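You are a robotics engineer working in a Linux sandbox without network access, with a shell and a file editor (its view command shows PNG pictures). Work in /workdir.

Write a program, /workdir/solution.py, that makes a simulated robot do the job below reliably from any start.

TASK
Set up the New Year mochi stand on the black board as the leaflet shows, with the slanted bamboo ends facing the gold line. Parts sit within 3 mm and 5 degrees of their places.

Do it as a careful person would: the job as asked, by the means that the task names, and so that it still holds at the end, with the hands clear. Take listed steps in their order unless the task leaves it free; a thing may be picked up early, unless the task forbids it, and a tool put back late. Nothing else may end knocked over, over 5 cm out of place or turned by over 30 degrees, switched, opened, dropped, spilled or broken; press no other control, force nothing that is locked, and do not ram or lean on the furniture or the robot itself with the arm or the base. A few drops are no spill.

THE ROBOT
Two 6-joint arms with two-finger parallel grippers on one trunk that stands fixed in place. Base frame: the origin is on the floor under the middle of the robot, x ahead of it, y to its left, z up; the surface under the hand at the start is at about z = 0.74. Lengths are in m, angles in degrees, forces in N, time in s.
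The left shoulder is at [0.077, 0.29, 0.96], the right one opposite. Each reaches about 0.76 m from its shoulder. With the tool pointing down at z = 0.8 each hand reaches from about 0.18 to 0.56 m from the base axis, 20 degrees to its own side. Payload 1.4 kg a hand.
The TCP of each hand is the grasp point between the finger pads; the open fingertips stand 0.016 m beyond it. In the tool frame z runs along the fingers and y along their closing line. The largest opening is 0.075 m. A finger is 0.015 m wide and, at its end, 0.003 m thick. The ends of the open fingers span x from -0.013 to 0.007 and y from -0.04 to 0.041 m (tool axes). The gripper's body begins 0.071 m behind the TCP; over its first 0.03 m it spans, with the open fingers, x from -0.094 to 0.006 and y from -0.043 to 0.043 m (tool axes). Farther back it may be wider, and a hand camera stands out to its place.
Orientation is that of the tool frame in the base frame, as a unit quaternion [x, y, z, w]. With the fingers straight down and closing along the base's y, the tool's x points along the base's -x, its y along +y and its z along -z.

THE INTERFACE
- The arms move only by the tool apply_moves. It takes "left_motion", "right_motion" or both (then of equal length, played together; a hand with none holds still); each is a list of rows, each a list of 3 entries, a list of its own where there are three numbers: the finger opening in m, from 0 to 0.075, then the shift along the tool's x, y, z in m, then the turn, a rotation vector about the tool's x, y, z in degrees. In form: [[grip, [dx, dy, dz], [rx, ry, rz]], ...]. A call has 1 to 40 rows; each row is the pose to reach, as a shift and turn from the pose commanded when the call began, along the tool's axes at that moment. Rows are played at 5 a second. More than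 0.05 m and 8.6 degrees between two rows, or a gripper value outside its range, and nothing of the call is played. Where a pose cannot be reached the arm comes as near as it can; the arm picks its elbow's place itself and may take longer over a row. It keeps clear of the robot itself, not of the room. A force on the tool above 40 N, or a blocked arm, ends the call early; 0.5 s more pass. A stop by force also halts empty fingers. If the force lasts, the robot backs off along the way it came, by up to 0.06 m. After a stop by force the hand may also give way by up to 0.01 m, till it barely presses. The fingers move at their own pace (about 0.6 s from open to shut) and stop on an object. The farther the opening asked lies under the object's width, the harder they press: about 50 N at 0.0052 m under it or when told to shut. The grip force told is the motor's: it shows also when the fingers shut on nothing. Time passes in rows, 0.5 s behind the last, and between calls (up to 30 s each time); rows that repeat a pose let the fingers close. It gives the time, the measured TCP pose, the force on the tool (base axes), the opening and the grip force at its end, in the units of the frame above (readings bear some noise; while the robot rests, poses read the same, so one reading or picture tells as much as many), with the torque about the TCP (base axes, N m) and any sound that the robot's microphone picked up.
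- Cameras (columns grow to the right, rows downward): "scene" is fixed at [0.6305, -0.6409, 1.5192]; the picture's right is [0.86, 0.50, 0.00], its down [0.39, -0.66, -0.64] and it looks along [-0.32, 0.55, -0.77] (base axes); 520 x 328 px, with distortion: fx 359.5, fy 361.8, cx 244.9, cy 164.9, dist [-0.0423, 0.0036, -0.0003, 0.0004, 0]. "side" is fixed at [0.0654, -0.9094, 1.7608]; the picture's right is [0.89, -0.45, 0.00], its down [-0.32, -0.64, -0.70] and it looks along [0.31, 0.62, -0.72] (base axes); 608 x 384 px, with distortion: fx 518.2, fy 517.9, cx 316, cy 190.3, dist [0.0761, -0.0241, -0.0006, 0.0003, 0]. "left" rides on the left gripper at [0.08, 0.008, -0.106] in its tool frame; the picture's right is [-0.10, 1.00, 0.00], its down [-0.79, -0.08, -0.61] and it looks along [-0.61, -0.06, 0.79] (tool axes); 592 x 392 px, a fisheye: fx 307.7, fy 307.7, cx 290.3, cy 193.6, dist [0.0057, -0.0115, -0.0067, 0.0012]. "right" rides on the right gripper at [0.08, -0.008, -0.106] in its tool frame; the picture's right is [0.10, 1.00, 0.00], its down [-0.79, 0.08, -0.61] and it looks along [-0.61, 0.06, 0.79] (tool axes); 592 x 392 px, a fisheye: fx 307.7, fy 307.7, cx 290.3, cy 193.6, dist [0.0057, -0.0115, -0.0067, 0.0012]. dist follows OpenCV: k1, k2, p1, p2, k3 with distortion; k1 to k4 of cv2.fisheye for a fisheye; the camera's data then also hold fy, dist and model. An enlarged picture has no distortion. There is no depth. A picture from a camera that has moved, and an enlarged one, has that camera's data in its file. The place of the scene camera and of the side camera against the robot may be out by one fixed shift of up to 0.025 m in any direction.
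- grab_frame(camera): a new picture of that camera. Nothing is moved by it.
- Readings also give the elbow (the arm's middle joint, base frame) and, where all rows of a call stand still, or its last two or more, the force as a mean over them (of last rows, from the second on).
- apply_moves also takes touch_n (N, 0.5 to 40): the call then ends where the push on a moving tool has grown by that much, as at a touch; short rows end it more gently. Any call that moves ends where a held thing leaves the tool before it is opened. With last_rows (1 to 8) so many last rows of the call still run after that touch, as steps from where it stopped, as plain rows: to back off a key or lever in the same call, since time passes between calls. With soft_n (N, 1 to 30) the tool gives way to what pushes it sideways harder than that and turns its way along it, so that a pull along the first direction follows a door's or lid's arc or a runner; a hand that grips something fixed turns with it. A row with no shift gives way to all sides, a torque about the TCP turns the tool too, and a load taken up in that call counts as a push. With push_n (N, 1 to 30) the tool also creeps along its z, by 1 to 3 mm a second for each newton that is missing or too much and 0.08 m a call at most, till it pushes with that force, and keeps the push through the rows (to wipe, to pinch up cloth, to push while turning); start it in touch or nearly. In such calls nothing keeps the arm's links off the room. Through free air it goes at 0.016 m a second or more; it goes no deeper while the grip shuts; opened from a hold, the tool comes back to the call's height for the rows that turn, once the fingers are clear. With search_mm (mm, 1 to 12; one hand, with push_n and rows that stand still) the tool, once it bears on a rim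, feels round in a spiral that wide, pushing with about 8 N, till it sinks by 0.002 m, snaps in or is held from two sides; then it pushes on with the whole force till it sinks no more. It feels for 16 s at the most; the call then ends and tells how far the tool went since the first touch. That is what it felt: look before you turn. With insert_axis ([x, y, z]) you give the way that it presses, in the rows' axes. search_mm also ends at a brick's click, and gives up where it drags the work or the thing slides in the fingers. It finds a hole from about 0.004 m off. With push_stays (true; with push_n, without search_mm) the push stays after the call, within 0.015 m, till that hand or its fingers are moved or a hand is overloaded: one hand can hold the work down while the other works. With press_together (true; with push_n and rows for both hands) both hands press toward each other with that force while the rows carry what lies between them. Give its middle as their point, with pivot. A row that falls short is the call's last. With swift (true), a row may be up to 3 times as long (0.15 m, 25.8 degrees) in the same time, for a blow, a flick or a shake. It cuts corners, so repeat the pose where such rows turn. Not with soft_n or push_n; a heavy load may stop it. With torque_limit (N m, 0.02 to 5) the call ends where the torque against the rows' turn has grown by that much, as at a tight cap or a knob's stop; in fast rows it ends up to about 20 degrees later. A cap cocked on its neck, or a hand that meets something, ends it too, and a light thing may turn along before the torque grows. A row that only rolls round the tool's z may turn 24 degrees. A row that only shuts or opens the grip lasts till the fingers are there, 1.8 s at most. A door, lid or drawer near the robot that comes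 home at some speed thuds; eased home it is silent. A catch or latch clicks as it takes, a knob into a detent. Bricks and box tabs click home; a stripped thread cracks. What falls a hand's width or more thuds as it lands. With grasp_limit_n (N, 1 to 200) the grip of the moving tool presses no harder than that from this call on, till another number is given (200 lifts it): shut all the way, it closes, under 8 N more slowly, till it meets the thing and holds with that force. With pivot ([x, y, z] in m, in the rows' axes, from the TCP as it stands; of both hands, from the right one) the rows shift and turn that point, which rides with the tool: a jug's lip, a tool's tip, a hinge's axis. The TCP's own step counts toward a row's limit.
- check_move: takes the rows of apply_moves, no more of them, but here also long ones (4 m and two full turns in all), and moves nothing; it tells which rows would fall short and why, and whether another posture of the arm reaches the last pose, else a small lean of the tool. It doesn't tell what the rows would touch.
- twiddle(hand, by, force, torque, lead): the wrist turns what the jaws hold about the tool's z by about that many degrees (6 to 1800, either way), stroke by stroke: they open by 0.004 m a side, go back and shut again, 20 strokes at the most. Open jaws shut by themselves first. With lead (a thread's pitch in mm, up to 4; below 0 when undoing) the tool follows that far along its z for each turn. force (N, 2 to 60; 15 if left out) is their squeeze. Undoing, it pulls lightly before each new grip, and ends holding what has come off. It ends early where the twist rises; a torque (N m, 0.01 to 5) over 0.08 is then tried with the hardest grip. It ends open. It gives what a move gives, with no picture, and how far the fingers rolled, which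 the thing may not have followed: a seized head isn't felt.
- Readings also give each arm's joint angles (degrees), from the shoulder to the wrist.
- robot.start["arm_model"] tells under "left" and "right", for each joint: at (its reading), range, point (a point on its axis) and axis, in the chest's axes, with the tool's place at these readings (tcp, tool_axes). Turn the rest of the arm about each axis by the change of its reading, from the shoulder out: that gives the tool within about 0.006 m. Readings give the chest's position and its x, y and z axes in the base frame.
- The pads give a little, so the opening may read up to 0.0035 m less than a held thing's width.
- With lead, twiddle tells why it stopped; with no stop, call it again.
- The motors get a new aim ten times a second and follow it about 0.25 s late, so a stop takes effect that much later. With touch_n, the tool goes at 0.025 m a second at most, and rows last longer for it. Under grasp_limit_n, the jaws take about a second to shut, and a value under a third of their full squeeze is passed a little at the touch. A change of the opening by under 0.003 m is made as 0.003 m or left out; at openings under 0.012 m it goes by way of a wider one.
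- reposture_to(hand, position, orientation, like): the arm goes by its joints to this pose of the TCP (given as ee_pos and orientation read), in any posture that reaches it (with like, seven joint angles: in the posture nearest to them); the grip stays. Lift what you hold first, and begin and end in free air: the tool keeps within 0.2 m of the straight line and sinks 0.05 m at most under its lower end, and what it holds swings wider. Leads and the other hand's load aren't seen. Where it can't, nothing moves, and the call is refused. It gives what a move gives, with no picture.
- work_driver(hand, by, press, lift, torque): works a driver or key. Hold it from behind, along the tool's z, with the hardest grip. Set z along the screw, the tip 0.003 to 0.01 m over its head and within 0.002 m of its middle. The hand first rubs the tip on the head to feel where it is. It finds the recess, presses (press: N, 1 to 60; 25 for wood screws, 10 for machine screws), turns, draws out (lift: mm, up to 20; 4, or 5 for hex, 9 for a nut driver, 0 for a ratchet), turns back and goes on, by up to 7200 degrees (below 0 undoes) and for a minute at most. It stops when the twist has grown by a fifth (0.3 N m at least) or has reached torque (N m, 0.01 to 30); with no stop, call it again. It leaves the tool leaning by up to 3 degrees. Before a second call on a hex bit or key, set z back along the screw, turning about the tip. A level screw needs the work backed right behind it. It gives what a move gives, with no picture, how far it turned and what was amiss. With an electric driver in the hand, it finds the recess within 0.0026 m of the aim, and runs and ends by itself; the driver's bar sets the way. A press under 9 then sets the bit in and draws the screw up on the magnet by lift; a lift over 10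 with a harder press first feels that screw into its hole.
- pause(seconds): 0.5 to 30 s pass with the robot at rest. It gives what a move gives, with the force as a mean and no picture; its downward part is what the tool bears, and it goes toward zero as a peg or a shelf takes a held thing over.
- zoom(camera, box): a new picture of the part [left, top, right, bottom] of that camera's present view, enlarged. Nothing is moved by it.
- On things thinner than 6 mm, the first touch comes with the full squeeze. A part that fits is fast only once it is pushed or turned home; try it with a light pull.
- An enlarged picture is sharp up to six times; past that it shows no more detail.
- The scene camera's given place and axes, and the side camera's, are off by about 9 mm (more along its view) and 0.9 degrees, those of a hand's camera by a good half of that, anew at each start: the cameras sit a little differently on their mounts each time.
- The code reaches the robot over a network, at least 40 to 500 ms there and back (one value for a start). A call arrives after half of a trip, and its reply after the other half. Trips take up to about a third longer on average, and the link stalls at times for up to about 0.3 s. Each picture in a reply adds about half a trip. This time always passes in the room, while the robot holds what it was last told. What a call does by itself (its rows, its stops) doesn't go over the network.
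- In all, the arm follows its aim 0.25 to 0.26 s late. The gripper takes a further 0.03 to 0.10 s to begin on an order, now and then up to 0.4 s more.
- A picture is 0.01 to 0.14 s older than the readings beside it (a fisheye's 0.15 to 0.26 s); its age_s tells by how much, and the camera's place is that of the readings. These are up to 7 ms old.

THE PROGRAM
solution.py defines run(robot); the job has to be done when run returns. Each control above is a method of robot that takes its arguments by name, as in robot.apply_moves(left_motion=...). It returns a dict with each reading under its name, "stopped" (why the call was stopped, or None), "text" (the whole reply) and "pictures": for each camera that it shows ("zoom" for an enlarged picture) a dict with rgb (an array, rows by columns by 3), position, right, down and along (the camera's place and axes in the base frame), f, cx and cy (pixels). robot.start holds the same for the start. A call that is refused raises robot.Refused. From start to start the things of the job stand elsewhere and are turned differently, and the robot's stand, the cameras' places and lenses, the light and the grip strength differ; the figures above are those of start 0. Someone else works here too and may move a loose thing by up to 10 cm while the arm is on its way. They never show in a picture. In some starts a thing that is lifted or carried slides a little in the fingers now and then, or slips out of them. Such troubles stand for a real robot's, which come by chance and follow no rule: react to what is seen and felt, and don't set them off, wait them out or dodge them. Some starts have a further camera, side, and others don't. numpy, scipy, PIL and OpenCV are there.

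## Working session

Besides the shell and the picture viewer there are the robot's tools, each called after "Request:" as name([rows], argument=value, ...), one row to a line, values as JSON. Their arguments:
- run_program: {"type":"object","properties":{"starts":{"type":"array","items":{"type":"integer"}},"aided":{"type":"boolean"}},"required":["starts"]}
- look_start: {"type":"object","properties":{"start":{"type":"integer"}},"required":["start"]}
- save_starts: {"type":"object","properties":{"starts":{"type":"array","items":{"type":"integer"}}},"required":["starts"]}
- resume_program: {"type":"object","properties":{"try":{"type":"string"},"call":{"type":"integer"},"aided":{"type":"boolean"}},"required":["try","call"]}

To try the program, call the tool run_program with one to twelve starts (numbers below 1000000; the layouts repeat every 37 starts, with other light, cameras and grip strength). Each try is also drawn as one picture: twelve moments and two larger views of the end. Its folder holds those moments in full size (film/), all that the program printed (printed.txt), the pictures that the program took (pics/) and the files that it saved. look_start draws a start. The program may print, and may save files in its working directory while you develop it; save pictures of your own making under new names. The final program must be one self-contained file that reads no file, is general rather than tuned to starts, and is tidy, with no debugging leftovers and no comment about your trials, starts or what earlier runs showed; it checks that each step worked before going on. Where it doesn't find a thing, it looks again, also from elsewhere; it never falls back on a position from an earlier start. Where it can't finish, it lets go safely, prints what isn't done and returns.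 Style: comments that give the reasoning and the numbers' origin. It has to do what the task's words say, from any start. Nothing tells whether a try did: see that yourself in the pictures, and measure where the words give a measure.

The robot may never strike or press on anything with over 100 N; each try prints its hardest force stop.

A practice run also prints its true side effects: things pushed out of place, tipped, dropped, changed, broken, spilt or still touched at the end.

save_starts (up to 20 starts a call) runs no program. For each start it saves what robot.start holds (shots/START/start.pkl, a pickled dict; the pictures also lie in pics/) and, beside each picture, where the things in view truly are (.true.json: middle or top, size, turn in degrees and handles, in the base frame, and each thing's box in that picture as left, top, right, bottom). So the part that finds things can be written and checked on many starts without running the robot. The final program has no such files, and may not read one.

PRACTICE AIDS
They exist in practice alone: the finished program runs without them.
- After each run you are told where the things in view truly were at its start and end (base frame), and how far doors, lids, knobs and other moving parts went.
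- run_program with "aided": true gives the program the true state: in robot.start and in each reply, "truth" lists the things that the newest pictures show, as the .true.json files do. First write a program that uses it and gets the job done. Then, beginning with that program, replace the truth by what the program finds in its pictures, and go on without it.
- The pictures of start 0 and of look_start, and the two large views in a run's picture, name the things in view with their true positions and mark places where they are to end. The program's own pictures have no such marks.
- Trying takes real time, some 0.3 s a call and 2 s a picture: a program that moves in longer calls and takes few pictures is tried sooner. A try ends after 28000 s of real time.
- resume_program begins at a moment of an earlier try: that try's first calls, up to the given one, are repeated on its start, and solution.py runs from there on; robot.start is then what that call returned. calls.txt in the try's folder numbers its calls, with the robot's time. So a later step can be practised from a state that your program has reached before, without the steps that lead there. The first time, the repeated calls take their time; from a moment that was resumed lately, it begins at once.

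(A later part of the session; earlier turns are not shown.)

```bash
cd /workdir && cat src/90_job.py
```

```text
# ---------------------------------------------------------------- the job

# Poses of the tool as (ahead, outward, height, heading inward, lean), well above all that stands on the table.
PARK = 0.22, 0.52, 0.99, -50, 0
TOURS = ([(0.30, 0.44, 0.99, -10, 5), (0.36, 0.38, 1.0, 0, 27), (0.36, 0.12, 1.0, 15, 27), (0.31, 0.16, 0.99, 10, 5)],
         [(0.26, 0.30, 0.98, 25, -5), (0.38, 0.24, 1.02, -30, 25), (0.38, 0.42, 1.02, 35, 25), (0.27, 0.05, 0.98, -15, 0)])
ACCEPTED = 0.72  # of the 3 mm and 5 degrees allowed; the rest is left for the error of measuring, up to 0.8 mm
LET_GO = 3 * MM  # over its place, for a part that needs no pushing in: the arm's corrections must not drag it
CAGE = 3.5 * MM  # the fan's play between the fingers as it is let go


def lookout(arm, ahead, outward, height, heading, lean):
    R = turn(2, arm.kin.sign * heading * DEG) @ turn(1, -lean * DEG) @ FINGERS_DOWN
    return pose(R, (ahead, -arm.kin.sign * outward, height))


def tolerances(x, y, z, degrees):
    return np.array([x * MM, y * MM, z * MM] + [degrees * DEG] * 3)


class Job:
    def __init__(self, robot):
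        self.arms = [Arm(robot, side) for side in ("left", "right")]
        self.scene = Scene(self.arms)
        self.eyes = Eyes(robot, self.scene)
        self.troubles = Trouble, robot.Refused
        self.setbacks = 0  # since a part was last taken up

    # Getting about

    def move(self, arm, motion, *arguments):
        """Runs a motion. A soft load that settles in the grip is taken for a lost one; if it is still there, the motion goes on."""
        for _ in range(3):
            stopped = motion(*arguments)
            self.scene.carry_loads()
            if stopped and "left the tool" in stopped:
                arm.await_fingers()
            for hand in self.arms:
                if hand.load and not hand.feels_load():
                    raise Lost(hand.load, "has slipped out of the fingers")
            if not stopped:
                return
            if "left the tool" not in stopped:
                break
        raise Trouble(f"the {arm.side} arm: {stopped}")

    def go(self, arm, *tools):
        """Goes to the first of these poses to which there is a clear way."""
        def travel():
            way = next(filter(None, (self.scene.way(arm, arm.joints_for(T)) for T in tools)), None)
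            return arm.travel(*way) if way else "no clear way"

        if arm.astray:
            arm.reposture(arm.tool())
        arm.drift = np.eye(4)
        self.move(arm, travel)

    def go_to_look(self, arm, *tools):
        arm.grip = arm.grip if arm.load else OPEN
        self.go(arm, *tools)

    def go_to_best(self, arm, viewpoints):
        self.go_to_look(arm, *(T for _, T in sorted(viewpoints, key=lambda viewpoint: viewpoint[0])[:10]))

    def park(self, arm):
        if np.linalg.norm(offset(arm.tool(), lookout(arm, *PARK))[:3]) > 0.03:
            self.go(arm, lookout(arm, *PARK))

    # Looking round

    def tour(self, poses):
        views = []
        for arm in self.arms:
            self.park(arm.other)
            for where in poses:
                self.go_to_look(arm, lookout(arm, *where))
                views.append(self.eyes.whole(arm))
        return views

    def survey(self):
        """Looks over the table for all that isn't known; if something stays hidden, from other places too."""
        scene, views = self.scene, []
        for poses in TOURS:
            views += self.tour(poses)
            if scene.board.pose is None and not self.eyes.calibrate(views):
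                continue
            if scene.leaflet.pose is None:
                self.eyes.find_leaflet(views, poses is TOURS[-1])
            # The plainest colours first: what is known can't be taken for something else.
            for part in sorted(scene.parts, key=lambda part: part.patch.colour is IS_DARK):
                found = part.pose is None and self.eyes.find(part, views)
                if found:
                    self.note(part, found.pose)
            if all(thing.pose is not None for thing in (scene.leaflet, *scene.parts)):
                return
        for thing in scene.board, scene.due():
            if thing.pose is None:
                self.setbacks += 2
                raise Trouble(f"the {thing.name} is nowhere to be seen")

    def note(self, part, T):
        part.pose, part.lost, hand = T, False, self.scene.hand_with(part)
        if hand:
            hand.hold = inv(hand.tool()) @ T
        elif part is self.scene.fan and lean_of(T) < 15 * DEG and not self.scene.on_board(part):
            self.scene.holder.pose = standing(*T[:2, 3], TABLE_Z, yaw_of(T))

    def find_again(self, part):
        """Looks from above, with one hand and then the other, round the place where a lost part was last."""
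        last = apply(part.pose, part.middle)
        part.pose = None
        for arm in sorted(self.arms, key=lambda arm: arm.kin.sign * last[1]):
            self.park(arm.other)
            places = self.scene.viewpoints(arm, np.array([[*last[:2], BOARD_Z]]), 0.36)
            places = [(cost + lean_of(-T), T) for cost, T in places if T[2, 3] > 0.95]
            if places:
                self.go_to_best(arm, places)
                found = self.eyes.find(part, [self.eyes.whole(arm)], last)
                if found and sureness(found) > GOOD:
                    return self.note(part, found.pose)

    def watch(self, arm, part):
        """Brings a free hand's camera before a part, and before the face of the fan, whose own hand sees it edge-on."""
        points = apply(part.pose, part.points[::len(part.points) // 24 + 1])
        facing = 3 * part.pose[:3, 0] * (part is self.scene.fan)
        self.go_to_best(arm, [(cost - abs(unit(points.mean(0) - (T @ arm.seat())[:3, 3]) @ facing), T)
                              for distance in (0.23, 0.3) for cost, T in self.scene.viewpoints(arm, points, distance, [part])])

    def look(self, arms, part, spread, guesses=None, needs_board=False):
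        """Measures a part from where these hands are; over the board, against the board. None if it doesn't show."""
        views = [self.eyes.whole(arm) for arm in arms]
        if self.scene.on_board(part):
            views = [view for view in views if self.eyes.see_board(view)] or ([] if needs_board else views)
        return self.eyes.measure(part, views, spread, guesses and guesses(part.pose)) if views else None

    def see_load(self, arm, watchers):
        """Measures how a hand holds its load, which may have slid down by some 16 mm and tipped between the pads.
        Tells whether it was seen."""
        part, tool, known = arm.load, arm.tool(), arm.hold
        if part.sink:
            # A posy's stalks are in the hand's shadow and the fan is flat between the pads, so these keep their heading.
            likely = spread(2, 3, 3, 0.7 if part.turns == 1 else 3)
        else:
            pads = pose(np.c_[np.cross(tool[:3, 1], UP), tool[:3, 1], UP], apply(tool, FINGERTIPS * 2 / 3))
            arm.hold = arm.first_hold
            likely = spread_about(tool @ arm.hold, pads, (1.2, 0.5, 2.5), (4, 3, 3 if part.turns == 1 else 1))
        if "mochi" in part.name:
            narrowing = (arm.width + 2 * MM) / np.ptp(part.box[:, 0])  # the pads give by 2 mm
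            part.shape = squashed(part.free_shape, inv(arm.hold)[:3, 1], narrowing)
        seen = self.look(watchers, part, likely, lambda T: [shifted(T, -drop * MM * UP) for drop in (0, 8, 16)],
                         needs_board=arm in watchers)
        if seen is not None and not part.sink and watchers == [arm]:
            # A round outline tells its direction well but not its distance; that follows from its sliding only downward.
            middle, expected = apply(seen, part.middle), apply(arm.tool() @ arm.first_hold, part.middle)
            sight = middle - (arm.tool() @ arm.seat())[:3, 3]
            seen = shifted(seen, sight * ((expected - middle)[:2] @ sight[:2]) / (sight[:2] @ sight[:2]))
        self.note(part, arm.tool() @ known if seen is None else seen)
        return seen is not None

    # Taking

    def close_in(self, part, move, trusting=False):
        """Brings an open hand round a part, with a look before and after. Tells whether the part was as expected."""
        arm, planned, is_fan = move.arm, part.pose, part is self.scene.fan
        arm.grip = opening_for(move.width)
        self.go(arm, stand_off(part, part.pose, part.pose @ move.grip))
        # From afar, the heading of a posy or of the orange is easily mistaken; edge-on, the fan's can't be bettered.
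        yaws = range(0, 360, 30) if part.turns == 1 and not is_fan else [0]
        lean = 0.7 if lean_of(planned) < 4 * DEG else 5
        seen = self.look([arm], part, spread(3, 2, lean, 1.5 if is_fan else 10),
                         lambda T: [T @ standing(0, 0, 0, yaw * DEG) for yaw in yaws])
        if seen is None:
            raise Lost(part, "isn't where it was")
        self.note(part, seen)
        if not near(seen, planned, 8, 8):
            return False
        self.move(arm, arm.approach, part.pose @ move.grip)
        seen = self.look([arm], part, spread(1.5, 1.5, 0.7, 1))
        if seen is not None and near(seen, part.pose, 5, 8):
            self.note(part, seen)
        elif not trusting:
            self.back_off(arm, part)
            return False
        return True

    def back_off(self, arm, part):
        self.move(arm, arm.line, stand_off(part, part.pose, arm.tool()), 0.05)

    def grasp(self, part, move):
        arm = move.arm
        arm.settle(part.pose @ move.grip, FINGERTIPS, tolerances(2, 2, 1.7, 4), 3)
        if part.squeeze < 7:  # from close by, the fingers meet soft food more slowly
            arm.set_grip(move.width + 4 * MM, grasp_limit_n=part.squeeze)
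        arm.set_grip(0, 3, grasp_limit_n=part.squeeze)
        if part.squeeze < 7:
            arm.await_fingers()
        if not (arm.feels_load() and 0.7 * move.width - 2 * MM < arm.width < move.width + 4 * MM):
            width = arm.width
            arm.set_grip(opening_for(move.width))
            self.back_off(arm, part)
            raise Trouble(f"the fingers closed to {width / MM:.0f} mm on the {part.name}")
        # The fingers centre the part between them, and lay the fan flat.
        hold = inv(arm.tool()) @ part.pose
        if part is self.scene.fan:
            hold = pose(rotm(np.cross((hold @ move.grip)[:3, 1], (0, 1, 0)))) @ hold
        arm.hold = arm.first_hold = shifted(hold, (0, -(hold @ move.grip)[1, 3], 0))
        arm.load, arm.span, part.done, self.setbacks = part, move.width, False, 0

    def take(self, part, direct):
        """Lifts a part; returns the move planned for it."""
        for attempt in range(5):
            move = self.scene.plan(part, direct)
            arm = move.arm
            self.park(arm.other)
            try:
                if self.close_in(part, move, trusting=attempt >= 2):  # from the grip, the hand may hide too much of it
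                    self.grasp(part, move)
                    self.move(arm, arm.line, shifted(arm.tool(), (0.045 if part is self.scene.fan else 0.03) * UP), 0.04)
                    return move
            except self.troubles:
                part.doubt(arm, move.grip)
                raise
        raise Lost(part, "is seen somewhere else each time")

    # Putting

    def deliver(self, part, move, direct):
        """Carries a held part to the move's goal and leaves it there. One that has slid may need a new plan."""
        for _ in range(5):
            arm = move.arm
            self.park(arm.other)
            self.go(arm, *self.stagings(move))
            watchers = [arm]
            if part is self.scene.fan or not self.see_load(arm, watchers):
                self.watch(arm.other, part)
                watchers = [arm.other] if move.taker else [arm, arm.other]
                if not self.see_load(arm, watchers) and (move.sink or move.taker):
                    if part is self.scene.parts[0]:  # while the board is bare, it may have been moved
                        self.scene.board.pose = None
                    raise Trouble(f"the {part.name} or its place doesn't show as it should")
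            if not near(inv(arm.hold), move.grip, 7, 6):
                move = self.scene.plan(part, direct)
            elif move.taker:
                self.hand_over(part, move)
                move = self.scene.plan(part)
            else:
                self.put(part, move, watchers)
                return self.check(part, watchers)
        raise Trouble(f"the {part.name} doesn't get to its place")

    def stagings(self, move):
        """Poses of the tool for the end of a carry, the best first. The fan's slot is only 12 mm from the dish,
        too near for a fast arm, so the fan stops farther back or, if that is too far for the arm, higher up."""
        arm, hover = move.arm, 0 if move.taker else move.sink + HOVER
        shifts = [(0.012, 0, hover), (0, 0, hover + 0.07)] if arm.load is self.scene.fan and move.sink else []
        tools = [shifted(move.goal, shift) @ inv(arm.hold) for shift in shifts + [(0, 0, hover)]]
        tools = [T for T in tools if arm.room(arm.joints_for(T)) > 0]
        return sorted(tools, key=lambda T: -min(arm.room(arm.joints_for(T)), 14 * DEG))

    def hand_over(self, part, move):
        if not any(self.close_in(part, move.taker, trusting) for trusting in (False, True)):
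            raise Trouble(f"the other hand doesn't get to the {part.name}")
        self.grasp(part, move.taker)
        self.release(move.arm)

    def put(self, part, move, watchers):
        """Lowers a held part onto or into the move's goal, and lets go once it is there."""
        arm, sink, board = move.arm, move.sink, self.scene.board
        place = inv(board.pose) @ move.goal
        across = 0.7 if sink or self.scene.on_board(part) else 5
        tolerance = tolerances(across, across, 3 if sink else 1.7, 2)

        def goal(height):
            return shifted(board.pose @ place, height * UP)

        def tool(height):
            return goal(height) @ inv(arm.hold)

        def miss(height):
            return offset(arm.tool() @ arm.hold, goal(height))

        for leeway in 2, 2, 3, 5:
            for _ in range(2):
                if not near(arm.tool(), tool(sink + HOVER), 5, 4):
                    self.move(arm, arm.line, tool(sink + HOVER), 0.03)
                    self.see_load(arm, watchers)
            if sink:
                self.move(arm, arm.approach, tool(sink + 6 * MM))
                if miss(sink)[2] > MM:
                    arm.settle(tool(max(miss(0)[2], sink + 3 * MM)), arm.hold[:3, 3], tolerance, 4)
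                self.move(arm, arm.line, tool(-4 * MM), 0.01)
                if miss(0)[2] > 1.6 * MM:
                    self.move(arm, arm.stir, tool(-6 * MM))
                self.see_load(arm, watchers)
                arrived = miss(0)[2] < 2.6 * MM  # the ledges in the mouths hold a part 4 mm up or more
            else:
                self.move(arm, arm.approach, tool(LET_GO + MM))
                arm.settle(tool(LET_GO), arm.hold[:3, 3], tolerance, 4)
                arrived = np.all(np.abs(miss(LET_GO)) < leeway * tolerance)
            if arrived:
                return self.release(arm, goal(0))
        self.move(arm, arm.line, tool(sink + HOVER), 0.03)
        raise Trouble(f"the {part.name} won't go into its place")

    def release(self, arm, T=None):
        """The fan balances on a foot 4 mm thick, so it comes to rest between the fingers before they open wide."""
        part, arm.load = arm.load, None
        part.pose, part.shape = part.pose if T is None else T, part.free_shape
        if part is self.scene.fan:
            arm.set_grip(arm.span + CAGE, 6)
        arm.set_grip(opening_for(arm.span))
        self.back_off(arm, part)

    def steady_fan(self):
        """Tipped by over 1.3 degrees, the fan falls against the side of its slot. Nearly shut fingers stand it up again."""
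        fan, move = self.scene.fan, self.scene.steadying()
        arm = move.arm
        self.park(arm.other)
        if self.close_in(fan, move, trusting=True):
            arm.settle(move.goal @ move.grip, FINGERTIPS, tolerances(0.7, 5, 5, 3), 5)
            arm.set_grip(move.width + CAGE, 8)
            arm.set_grip(opening_for(move.width))
            fan.pose = move.goal
            self.back_off(arm, fan)
        self.watch(arm.other, fan)
        self.check(fan, self.arms)

    # Checking

    def check(self, part, watchers):
        """Measures a part that has been let go. After three tries the margin is given up, after six the trying."""
        seen = self.look(watchers, part, spread(2, 1.5, 1.5, 3), needs_board=True)
        if seen is None:
            self.watch(watchers[0], part)
            seen = self.look(watchers[:1], part, spread(3, 1.5, 3, 5), needs_board=True)
        if seen is None:
            raise Lost(part, "isn't where it was let go")
        self.note(part, seen)
        if self.scene.on_board(part) and part is self.scene.due():
            part.tries += 1
            part.done = self.scene.misplacement(part, seen) < (ACCEPTED if part.tries < 4 else 1 if part.tries < 7 else 3)

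    def inspect(self):
        """A last look at the stand from both sides, and a closer one at what seems amiss. Tells whether all is in place."""
        scene = self.scene
        points = np.array([apply(part.pose, part.middle) for part in scene.parts])
        for arm in self.arms:
            self.park(arm)
        for arm in self.arms:
            self.go_to_best(arm, [(cost - 2 * lean_of(-T), T) for cost, T in scene.viewpoints(arm, points, 0.28, scene.parts)
                                  if arm.kin.sign * (scene.board.pose - T @ arm.seat())[1, 3] > 0.12])
        views = [self.eyes.whole(arm) for arm in self.arms]
        for view in views:
            self.eyes.see_board(view)
        doubtful = [part for part in scene.parts if not self.stays(part, self.eyes.measure(part, views, spread(2, 1.5, 1.5, 3)))]
        for part in doubtful:
            arm = self.arms[int(part.pose[1, 3] < 0)]
            self.park(arm.other)
            self.watch(arm, part)
            seen = self.look([arm], part, spread(3, 1.5, 1.5, 5))
            if not self.stays(part, seen):
                part.done = False
                if seen is None:
                    raise Lost(part, "is no longer in its place")
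                self.note(part, seen)
        return scene.due() is None

    def stays(self, part, seen):
        """Whether a placed part is still in its place. Little shows of one that carries others; they speak for it."""
        covered = self.scene.topmost(part) is not part
        if seen is None:
            return covered
        return self.scene.misplacement(part, seen) < (3 if part.tries >= 7 else 1.5 if covered else 1)

    # The whole job

    def advance(self):
        """One step toward the finished stand. Tells whether it is finished."""
        scene, due = self.scene, self.scene.due()
        held = next((arm.load for arm in self.arms if arm.load), None)
        lost = next((part for part in scene.parts if part.lost and part.pose is not None), None)
        if scene.board.pose is None:
            self.survey()
        elif held:
            direct = held is due and self.setbacks < 2
            self.deliver(held, scene.plan(held, direct), direct)
        elif lost:
            self.find_again(lost)
        elif due is None:
            return self.inspect()
        elif due.pose is None:
            self.survey()
        elif due is scene.fan and scene.in_slot() and due.tries % 3:
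            self.steady_fan()
        else:
            part = scene.topmost(due)
            try:
                move = self.take(part, part is due)
            except NoGrip:
                part = scene.hindrance(part)
                move = self.take(part, False)
            self.deliver(part, move, part is due)
        return False

    def recover(self, trouble):
        """Takes note of what a trouble tells, and draws the hands away from the table."""
        self.setbacks += 1
        if isinstance(trouble, Lost) and not self.scene.hand_with(trouble.part):
            trouble.part.lost, trouble.part.done = True, False
        for arm in self.arms:
            if arm.load and not arm.feels_load():
                arm.load.lost, arm.load.shape, arm.load = True, arm.load.free_shape, None
            T = shifted(arm.tool(), 0.03 * (UP if arm.load else unit(UP - arm.tool()[:3, 2])))
            if arm.tool()[2, 3] < 0.9 and arm.room(arm.joints_for(T)) > 0:
                arm.line(T, 0.04)

    def set_down(self, arm):
        """Leaves a part that can't be placed where it is safe or, if it can't get there, on whatever is under it."""
        part = arm.load
        with contextlib.suppress(*self.troubles):
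            move = self.scene.way_out(part)
            self.go(arm, *self.stagings(move))
            self.put(part, move, [arm])
        if arm.load:
            heights = np.arange(0, 0.3, 2 * MM)
            gaps = distances(apply(part.pose, part.points) - heights[:, None, None] * UP, 0, self.scene.bodies([part]))
            arm.line(shifted(arm.tool(), -heights[np.argmax(gaps.min(1) < 0)] * UP), 0.02)
            self.release(arm)

    def work(self):
        """Does the job, or as much of it as it can, and clears the hands. Returns what isn't done."""
        finished, reason = False, "too many tries"
        for _ in range(60):
            try:
                finished = self.advance()
            except self.troubles as trouble:
                reason = str(trouble)
                with contextlib.suppress(*self.troubles):
                    self.recover(trouble)
            if finished or self.setbacks > 5:
                break
        for arm in sorted(self.arms, key=lambda arm: arm.load is not None):
            with contextlib.suppress(*self.troubles):
                if arm.load:
                    self.set_down(arm)
                self.park(arm)
        left = [part.name for part in self.scene.parts if not part.done or part.tries >= 7]
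        return [f"not in its place: {', '.join(left)}"] * bool(left) + [f"not finished: {reason}"] * (not finished)


def run(robot):
    print("; ".join(Job(robot).work()) or "The mochi stand is set up.")
```

```bash
cd /workdir && cat src/30_arm.py src/80_eyes.py
```

```text
# The arm's errors, with what is known of them beforehand (mean, spread). They were identified by
# watching the board from many postures. The offsets and the camera's seat change at every start.
OFFSET, GIVE, BACKLASH, SEAT, STAND = (slice(n, n + 6) for n in range(0, 30, 6))
ERROR_MEAN = np.r_[np.zeros(6),
                   np.array([0, -0.04, -0.015, -0.19, -0.3, -0.12]) * DEG,   # per N m on the joint
                   np.array([-0.19, -0.05, 0, 0, -0.07, -0.06]) * DEG,
                   np.zeros(6),
                   np.array([0, 0, 0, 0, -1.0 * DEG, 0])]
ERROR_SPREAD = np.r_[np.array([0.5, 0.6, 0.6, 2.5, 2.5, 2.5]) * DEG,
                     np.array([0.02, 0.02, 0.02, 0.1, 0.1, 0.1]) * DEG,
                     np.full(6, 0.07 * DEG),
                     [5 * MM] * 3, [0.5 * DEG] * 3,
                     [2 * MM] * 3, [0.3 * DEG] * 3]
STIFFNESS = np.array([80.0, 80, 80, 10, 10, 10])  # N m per radian of lag, from the force readings
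OPEN = 0.075


def camera_seat(sign):
    """The hand camera in the tool frame, as the task gives it; columns: right, down, along."""
    axes = np.array([[0.0978 * sign, -0.7867, -0.6096], [0.9952, 0.0775 * sign, 0.0596 * sign], [0, -0.6125, 0.7905]])
    return pose(Rotation.from_matrix(axes).as_matrix(), (0.08, -0.008 * sign, -0.106))


class Arm:
    """Moves one arm in true joint angles, making up for its friction and for the errors of its readings."""

    def __init__(self, robot, side):
        self.robot, self.side, self.other = robot, side, None
        self.kin = Kinematics(robot.start, side)
        self.errors = ERROR_MEAN.copy()
        self.drift = np.eye(4)  # what the calibration leaves over in the present posture, as a look at the board tells
        self.grip = OPEN
        self.load, self.span = None, None  # a held part, and its width between the fingers
        self.hold, self.first_hold = None, None  # its pose in the tool frame, now and as it was taken
        self.read(robot.start)
        self.aim, self.way, self.astray = self.q.copy(), np.zeros(6), True

    def read(self, reply):
        side = self.side
        self.reported = pose(Rotation.from_quat(reply[side + "_orientation"]).as_matrix(), reply[side + "_ee_pos"])
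        self.width, self.squeeze = reply[side + "_gripper_width"], reply[side + "_grasp_force"]
        # Joint readings are rounded to 0.1 degrees; the tool's place, read to 0.1 mm, refines them.
        q = np.array(reply[side + "_joint angles"])[JOINTS] * DEG
        weight = 1 / np.array([1e-4] * 3 + [6e-4] * 3)
        J = np.vstack([self.kin.jacobian(q, self.reported[:3, 3]) * weight[:, None], np.eye(6) / 5e-4])
        miss = np.r_[offset(self.reported, self.kin.forward(q)) * weight, np.zeros(6)]
        self.q = q + np.linalg.lstsq(J, miss, rcond=None)[0]

    # The error model. Errors may be a stack, for the calibration's derivatives.

    def slack(self, q, lag, errors):
        """True minus read joint angles: the gears give, and take up their play, with the torque they carry."""
        torque = STIFFNESS * lag - self.kin.weight_torque(q)
        return (errors[..., OFFSET] + errors[..., GIVE] * torque
                + errors[..., BACKLASH] * np.tanh(torque / (0.002 * STIFFNESS)))

    def stand(self, errors):
        return nudged(pose(p=self.kin.base), errors[..., STAND]) @ pose(p=-self.kin.base)

    def seat(self, errors=None):
        return nudged(camera_seat(self.kin.sign), (self.errors if errors is None else errors)[..., SEAT])

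    def joints(self):
        return self.q + self.slack(self.q, self.aim - self.q, self.errors)

    def tool(self, joints=None):
        return self.drift @ self.stand(self.errors) @ self.kin.forward(self.joints() if joints is None else joints)

    def joints_for(self, T):
        return self.kin.inverse(inv(self.drift @ self.stand(self.errors)) @ T)

    def room(self, joints):
        return self.kin.room(joints - self.errors[OFFSET])

    def lag(self, q, way):
        """How far a joint that turns this way comes to rest behind its aim; measured, about 0.25 degrees scatter."""
        load = np.abs(self.kin.weight_torque(q))
        band = np.array([0.48, 0.4, 0.9, 0.55, 0.52, 0.8]) + np.array([0, 0.12, 0, 0.5, 2.6, 0]) * load
        return (np.array([0, -0.32, -0.1, -0.2, 0, 0]) + way * band) * DEG

    def aim_for(self, joints, way):
        lag = self.lag(joints, way)
        return joints - self.slack(joints, lag, self.errors) + lag

    # Motion

    def reposture(self, T):
        """A move to an absolute pose, after which the aim is known again."""
        self.aim = self.aim_for(self.joints_for(T), 0)
        T = self.kin.forward(self.aim)
        self.read(self.robot.reposture_to(hand=self.side, position=T[:3, 3].tolist(),
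                                          orientation=Rotation.from_matrix(T[:3, :3]).as_quat().tolist(),
                                          like=np.insert(self.aim / DEG, 2, 0).tolist()))
        self.way, self.astray = np.zeros(6), False

    def play(self, aims, **options):
        """Sends joint aims as rows, split to keep within a row's limits. Returns why it was stopped, if it was."""
        rows = [self.aim]
        for aim in aims:
            step = offset(self.kin.forward(aim), self.kin.forward(rows[-1]))
            parts = int(max(np.linalg.norm(step[:3]) / 0.046, np.linalg.norm(step[3:]) / (8 * DEG))) + 1
            rows += list(np.linspace(rows[-1], aim, parts + 1)[1:])
        for first in range(1, len(rows), 40):
            steps = inv(self.kin.forward(self.aim)) @ self.kin.forward(np.array(rows[first:first + 40]))
            motion = [[float(self.grip), T[:3, 3].tolist(), (rotv(T[:3, :3]) / DEG).tolist()] for T in steps]
            reply = self.robot.apply_moves(**{self.side + "_motion": motion}, **options)
            self.aim = rows[first:first + 40][-1]
            stopped = reply["stopped"] or ("short by" in reply["text"] and "a row fell short")
            for arm in self, self.other:
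                arm.read(reply)
                if stopped:  # that resets the commands of both arms
                    arm.aim, arm.way, arm.astray = arm.q.copy(), np.zeros(6), "now the measured one" not in stopped
            if stopped:
                return stopped
        return None

    def follow(self, path, rest=0):
        """Runs through true joint angles, each aim led by the lag; a joint with nothing to do is left alone."""
        if self.room(np.asarray(path)).min() < -3 * DEG:
            raise Trouble("the way leads out of the arm's reach")
        at, aim, aims = self.joints(), self.aim, []
        start, way = at, self.way
        surplus = aim - self.aim_for(at, way)  # the friction here beyond the model; it fades within a few degrees
        for goal in path:
            turns = np.abs(goal - at) > 0.04 * DEG
            surplus = np.where(turns & (np.sign(goal - at) != way), 0, surplus)
            way, at = np.where(turns, np.sign(goal - at), way), np.where(turns, goal, at)
            aim = np.where(turns, self.aim_for(goal, way) + surplus * np.exp(-np.abs(at - start) / (3 * DEG)), aim)
            aims.append(np.clip(aim, self.kin.low + 0.1 * DEG, self.kin.high - 0.1 * DEG))
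        self.way = way
        return self.play(aims + aims[-1:] * rest)

    def travel(self, corners, speed, rest=3):
        """Goes through joint angles, from the first, easing in and out."""
        gone = np.r_[0, np.cumsum(np.abs(np.diff(corners, axis=0) * (1, 1, 1, 0.7, 0.7, 0.7)).max(1))]
        along = gone[-1] * eased(int(gone[-1] / speed * 5) + 2)
        return self.follow(np.array([np.interp(along, gone, angles) for angles in np.transpose(corners)]).T, rest)

    def straight(self, A, B, speed):
        """Joint angles along the straight way from A to B, five a second. A stretched arm turns its joints
        far for a short way; a joint's turn counts as the arc of a 0.2 m lever."""
        step = offset(B, A)
        length = max(np.linalg.norm(step[:3]), 0.2 * np.abs(self.joints_for(B) - self.joints_for(A)).max())
        return self.joints_for(nudged(A, eased(int(length / speed * 5) + 2)[:, None] * step))

    def line(self, T, speed):
        return self.follow(self.straight(self.tool(), T, speed), rest=2)

    def stir(self, T):
        """Two shrinking level circles round T: a part that has caught on its mouth's ledge finds the way in."""
        left = np.linspace(1, 0, 17)[:, None]
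        circles = 2.5 * MM * np.sqrt(left) * turn(2, 4 * np.pi * left[:, 0])[:, 0]
        return self.follow(self.joints_for(shifted(T, circles)), rest=2)

    def nudge(self, goal, point, tolerance):
        """One small correction of the tool, judged at a point of it. Every joint that moves adds its scatter,
        twice as much if it has to reverse, so the set of joints that promises the least error is taken."""
        at, tool = self.joints(), self.tool()
        miss = offset(goal @ pose(p=point), tool @ pose(p=point)) / tolerance
        J = self.kin.jacobian(at, apply(self.kin.forward(at), point)) / tolerance[:, None]
        best, least = None, np.inf
        for chosen in itertools.product((0, 1), repeat=6):
            if any(chosen):
                step = np.linalg.lstsq(J * chosen, miss, rcond=None)[0]
                scatter = chosen * np.where(np.sign(step) == self.way, 0.12, 0.24) * DEG * (1, 1.5, 1.5, 1, 1, 1)
                cost = np.sum((miss - J @ step) ** 2) + np.sum((J * scatter) ** 2)
                if cost < least:
                    best, least = step, cost
        return self.follow([at + best], rest=3)

    def settle(self, goal, point, tolerance, tries=6):
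        """Corrects until the point is within the tolerances (three shifts, three turns) of its goal."""
        for _ in range(tries):
            if np.all(np.abs(offset(goal @ pose(p=point), self.tool() @ pose(p=point))) < tolerance):
                break
            self.nudge(goal, point, tolerance)

    def approach(self, T):
        """A straight move whose last 25 mm are slow: that lands within a millimetre, where a fast one overshoots by two."""
        start = self.tool()
        slow = nudged(T, offset(start, T) * min(1, 0.025 / np.linalg.norm(start[:3, 3] - T[:3, 3])))
        return self.follow(np.vstack([self.straight(start, slow, 0.06), self.straight(slow, T, 0.012)]), rest=2)

    def feels_load(self):
        """Empty fingers shut all the way; the thinnest part reads 2.2 mm."""
        return self.width > 1.2 * MM

    def set_grip(self, opening, rows=2, **options):
        self.grip = opening
        return self.play([self.aim] * rows, **options)

    def await_fingers(self):
        """Under a low limit the fingers close slowly, and on soft food they overshoot and come back."""
        for _ in range(5):
            before = self.width
            self.play([self.aim] * 2)
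            if abs(self.width - before) < 0.5 * MM:
                break


def eased(rows):
    share = np.linspace(0, 1, rows + 1)[1:]
    return (share + share ** 2 * (3 - 2 * share)) / 2


# ---------------------------------------------------------------- looking

BOARD_Z = TABLE_Z + 0.022
BENCH = (0.22, -0.62), (0.82, 0.62)  # corners of the stretch of table where the job's things may be
GOOD = 0.6  # right fits have a quality of 0.7 to 1, wrong ones seldom over 0.5


class HandView(View):
    """A hand camera's picture, kept with the arm's readings so that it can be placed anew after a calibration."""

    def __init__(self, picture, arm):
        super().__init__(picture, None)
        self.arm, self.q, self.lag, self.opening = arm, arm.q, arm.aim - arm.q, arm.width
        self.other_arm = arm_bodies(arm.other, arm.other.joints(), arm.other.width, [LINK_RADIUS] * 3)

    def tool(self):
        return self.arm.tool(self.q + self.arm.slack(self.q, self.lag, self.arm.errors))


class Eyes:
    """Finds the things in the hand cameras' pictures. The fixed cameras are too far off and miss parts of the table."""

    def __init__(self, robot, scene):
        self.robot, self.scene = robot, scene
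        self.calibration = Calibration(scene.arms)

    def update(self, views):
        """Places the views, and what may hide things in them, by what is now known."""
        for view in views:
            view.camera = view.tool() @ view.arm.seat()
            view.screens = [(None, *body, 2 * MM) for body in hand_bodies(view.tool(), view.opening)[:-1]]
            view.screens += [(thing.shape, thing.pose, thing.shape.solids, 1.5 * MM) for thing in self.scene.things()]
            view.screens += [(None, *body, 5 * MM) for body in view.other_arm]
        return views

    def whole(self, arm):
        return self.update([HandView(self.robot.grab_frame(camera=arm.side)["pictures"][arm.side], arm)])[0]

    def close_up(self, view, points):
        """An enlarged picture round these points; it shows finer detail than the whole one."""
        uv, size = view.project(points), np.array(view.rgb.shape[1::-1])
        half = min(max(0.6 * np.ptp(uv, axis=0).max(), 50), size[1] / 2 - 1)
        middle = np.clip((uv.min(0) + uv.max(0)) / 2, half, size - half)
        reply = self.robot.zoom(camera=view.arm.side, box=[int(c) for c in (*(middle - half), *(middle + half))])
        return self.update([HandView(reply["pictures"]["zoom"], view.arm)])[0]

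    def calibrate(self, views):
        """From the first pictures: each camera's seat on its hand, the board's place and the arms' errors."""
        board = self.scene.board
        for arm in self.scene.arms:
            own = [view for view in views if view.arm is arm]
            for view in own:
                view.camera, view.screens = arm.seat(), []
            found = climb(own, fingers_shape(), np.eye(4), spread(5, 5, 0.5, 0.5))
            if found.quality > GOOD and not arm.load:
                self.calibration.tips[arm] = apply(inv(arm.seat()) @ found.pose, FINGERTIPS)
        # At first a camera's direction is off by up to 7 degrees, so each view is searched by itself.
        for rough in True, False:
            self.calibration.records, seen = {arm: [] for arm in self.scene.arms}, []
            for view in self.update(views):
                if rough:
                    spots = self.spots(view, board.patch, BOARD_Z + board.patch.height * MM)
                    guesses = [standing(x, y, BOARD_Z, yaw * DEG) for yaw in (0, -15, 15, -30, 30) for x, y, _ in spots]
                for T in guesses if rough else [board.pose]:
                    found = climb([view], board.shape, T, spread(10, 12, 3.5, 3.5) if rough else spread(3, 3, 1, 1))
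                    if found.quality > 0.8 and found.count > 150:
                        self.calibration.add(view, found)
                        seen.append(found.pose)
                        break
            if not all(self.calibration.records.values()):
                return False
            board.pose = self.calibration.solve(standing(*seen[0][:2, 3], BOARD_Z, yaw_of(seen[0])))
        return True

    @staticmethod
    def spots(view, patch, level):
        P = patches(view, patch, level)
        return P[np.all((P[:, :2] > BENCH[0]) & (P[:, :2] < BENCH[1]), 1)]

    def find_leaflet(self, views, last_look):
        """It stands behind the board, 0.2 to 0.3 m from the red block. It matters only as something to keep off,
        so if it doesn't show even at the last look, the hands keep off the nearest of these places."""
        leaflet, board = self.scene.leaflet, self.scene.board
        fits = [climb(self.update(views), leaflet.shape, board.pose @ standing(0.24, y, TABLE_Z - BOARD_Z), spread(25, 3, 1, 5))
                for y in (0, -0.07, 0.07)]
        found = max(fits, key=lambda f: f.quality)
        if found.quality > 0.45:
            leaflet.pose = standing(*found.pose[:2, 3], TABLE_Z, yaw_of(found.pose))
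        elif last_look:
            leaflet.pose = board.pose @ standing(0.2, 0, TABLE_Z - BOARD_Z)

    def leads(self, part, view, last):
        """Stacks of poses worth trying for a part, one for each patch of its colour. At first it stands on the table,
        the fan facing the robot in its holder. A lost one may lie in any way, on the board or on the stack too; and as
        its patch may not stand out there, a grid round the place where it was last, and its own places, are tried as well."""
        scene, is_fan = self.scene, part is self.scene.fan
        stacks = [IN_HOLDER @ pose(turn(2, np.arange(-60, 61, 30) * DEG)) if is_fan else part.rests(0)]
        levels, others = [TABLE_Z], scene.bodies([part, scene.holder] if is_fan else [part])
        if part.lost:
            stacks += [part.rests(lean) for lean in part.leans]
            levels += [BOARD_Z + other.places[0, 2, 3] for other in scene.parts[:5]]
        for rests, level in itertools.product(stacks, levels):
            feet = self.spots(view, part.patch, level + apply(rests[0], part.patch.height * MM * UP)[2])
            if last is not None and rests is stacks[0]:
                feet = np.vstack([feet, last + np.mgrid[-2:3, -2:3, :1].reshape(3, -1).T * 0.015])
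            for x, y, _ in feet:
                below, above = distances(np.array([[(x, y, level + z)] for z in (-2 * MM, 12 * MM)]), 0, others).min(1)
                if below < 6 * MM < above and (last is None or np.hypot(x - last[0], y - last[1]) < 0.2):
                    yield standing(x, y, level) @ rests
        if part.lost:
            yield from (T @ part.rests(0) for T in scene.free_places(part)[::part.turns])

    def find(self, part, views, last=None):
        """The best fit of a part to any lead in these views, or None."""
        tries = [(np.linalg.norm(guesses[0, :3, 3] - view.eye), view, guesses)
                 for view in self.update(views) for guesses in self.leads(part, view, last)]
        best, merit = None, GOOD - 0.25
        for distance, view, guesses in sorted(tries, key=lambda attempt: attempt[0]):
            handicap = 0.3 * distance  # far off, even a wrong shape comes within a pixel
            if 0.95 - handicap > merit:
                lean, pivot = 7 if part.lost else 0.7, pose(p=apply(guesses[0], part.patch.height * MM * UP))
                fits = [fit([view], part.shape, T, spread_about(T, pivot, (6, 6, 1.5), (lean, lean, 12))) for T in guesses]
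                T = max(fits, key=sureness).pose
                found = fit([view], part.shape, T, spread_about(T, pivot, (4, 4, 1), (lean / 2, lean / 2, 8)))
                if sureness(found) - handicap > merit:
                    best, merit = found, sureness(found) - handicap
        return best

    def see_board(self, view):
        """Learns from the board in this view and makes the arm's pose agree with it. Tells whether the board showed.
        The pedestal and the dish hide much of it, so once they sit in their places their own edges count with it."""
        arm, board = view.arm, self.scene.board
        riders = [(part.shape, inv(board.pose) @ part.pose) for part in self.scene.parts[:2] if part.done]
        found = climb([view], board.shape, board.pose, spread(3, 3, 0.7, 0.7), riders)
        if found.quality < GOOD or found.count < 60:
            return False
        if riders:  # they sit only within a millimetre of where they are thought to be, so the board has the last word
            alone = fit([view], board.shape, found.pose, spread(1, 1, 0.3, 0.3))
            found = alone if alone.quality > 0.7 and alone.count > 100 else found
        in_camera = inv(view.camera) @ found.pose
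        if found.quality > 0.8 and found.count > 200:
            self.calibration.add(view, found)
            change = self.calibration.solve(board.pose) @ inv(board.pose)
            for thing in self.scene.things():
                thing.pose = change @ thing.pose
        arm.drift = np.eye(4)
        arm.drift = board.pose @ inv(view.tool() @ arm.seat() @ in_camera)
        self.update([view])
        return True

    def measure(self, part, views, spread, guesses=None):
        """Fits a part near its known pose, or the best of some guesses, in enlarged pictures. None if it isn't there."""
        guesses = [part.pose] if guesses is None else guesses
        closes = [self.close_up(view, np.vstack([apply(T, part.box) for T in guesses])) for view in views]
        riders = [(self.scene.holder.shape, inv(IN_HOLDER))] if part is self.scene.fan and self.scene.in_holder() else []
        fits = [climb(closes, part.shape, T, spread, riders) for T in guesses]
        found = fit(closes, part.shape, max(fits, key=sureness).pose, spread / 2, riders)
        return part.alike(found.pose, part.pose) if found.quality > GOOD - 0.1 else None


def sureness(found):
    """A fit's quality, less an allowance for chance where only a part of the thing shows."""
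    return found.quality - 0.4 * (1 - found.share)
```

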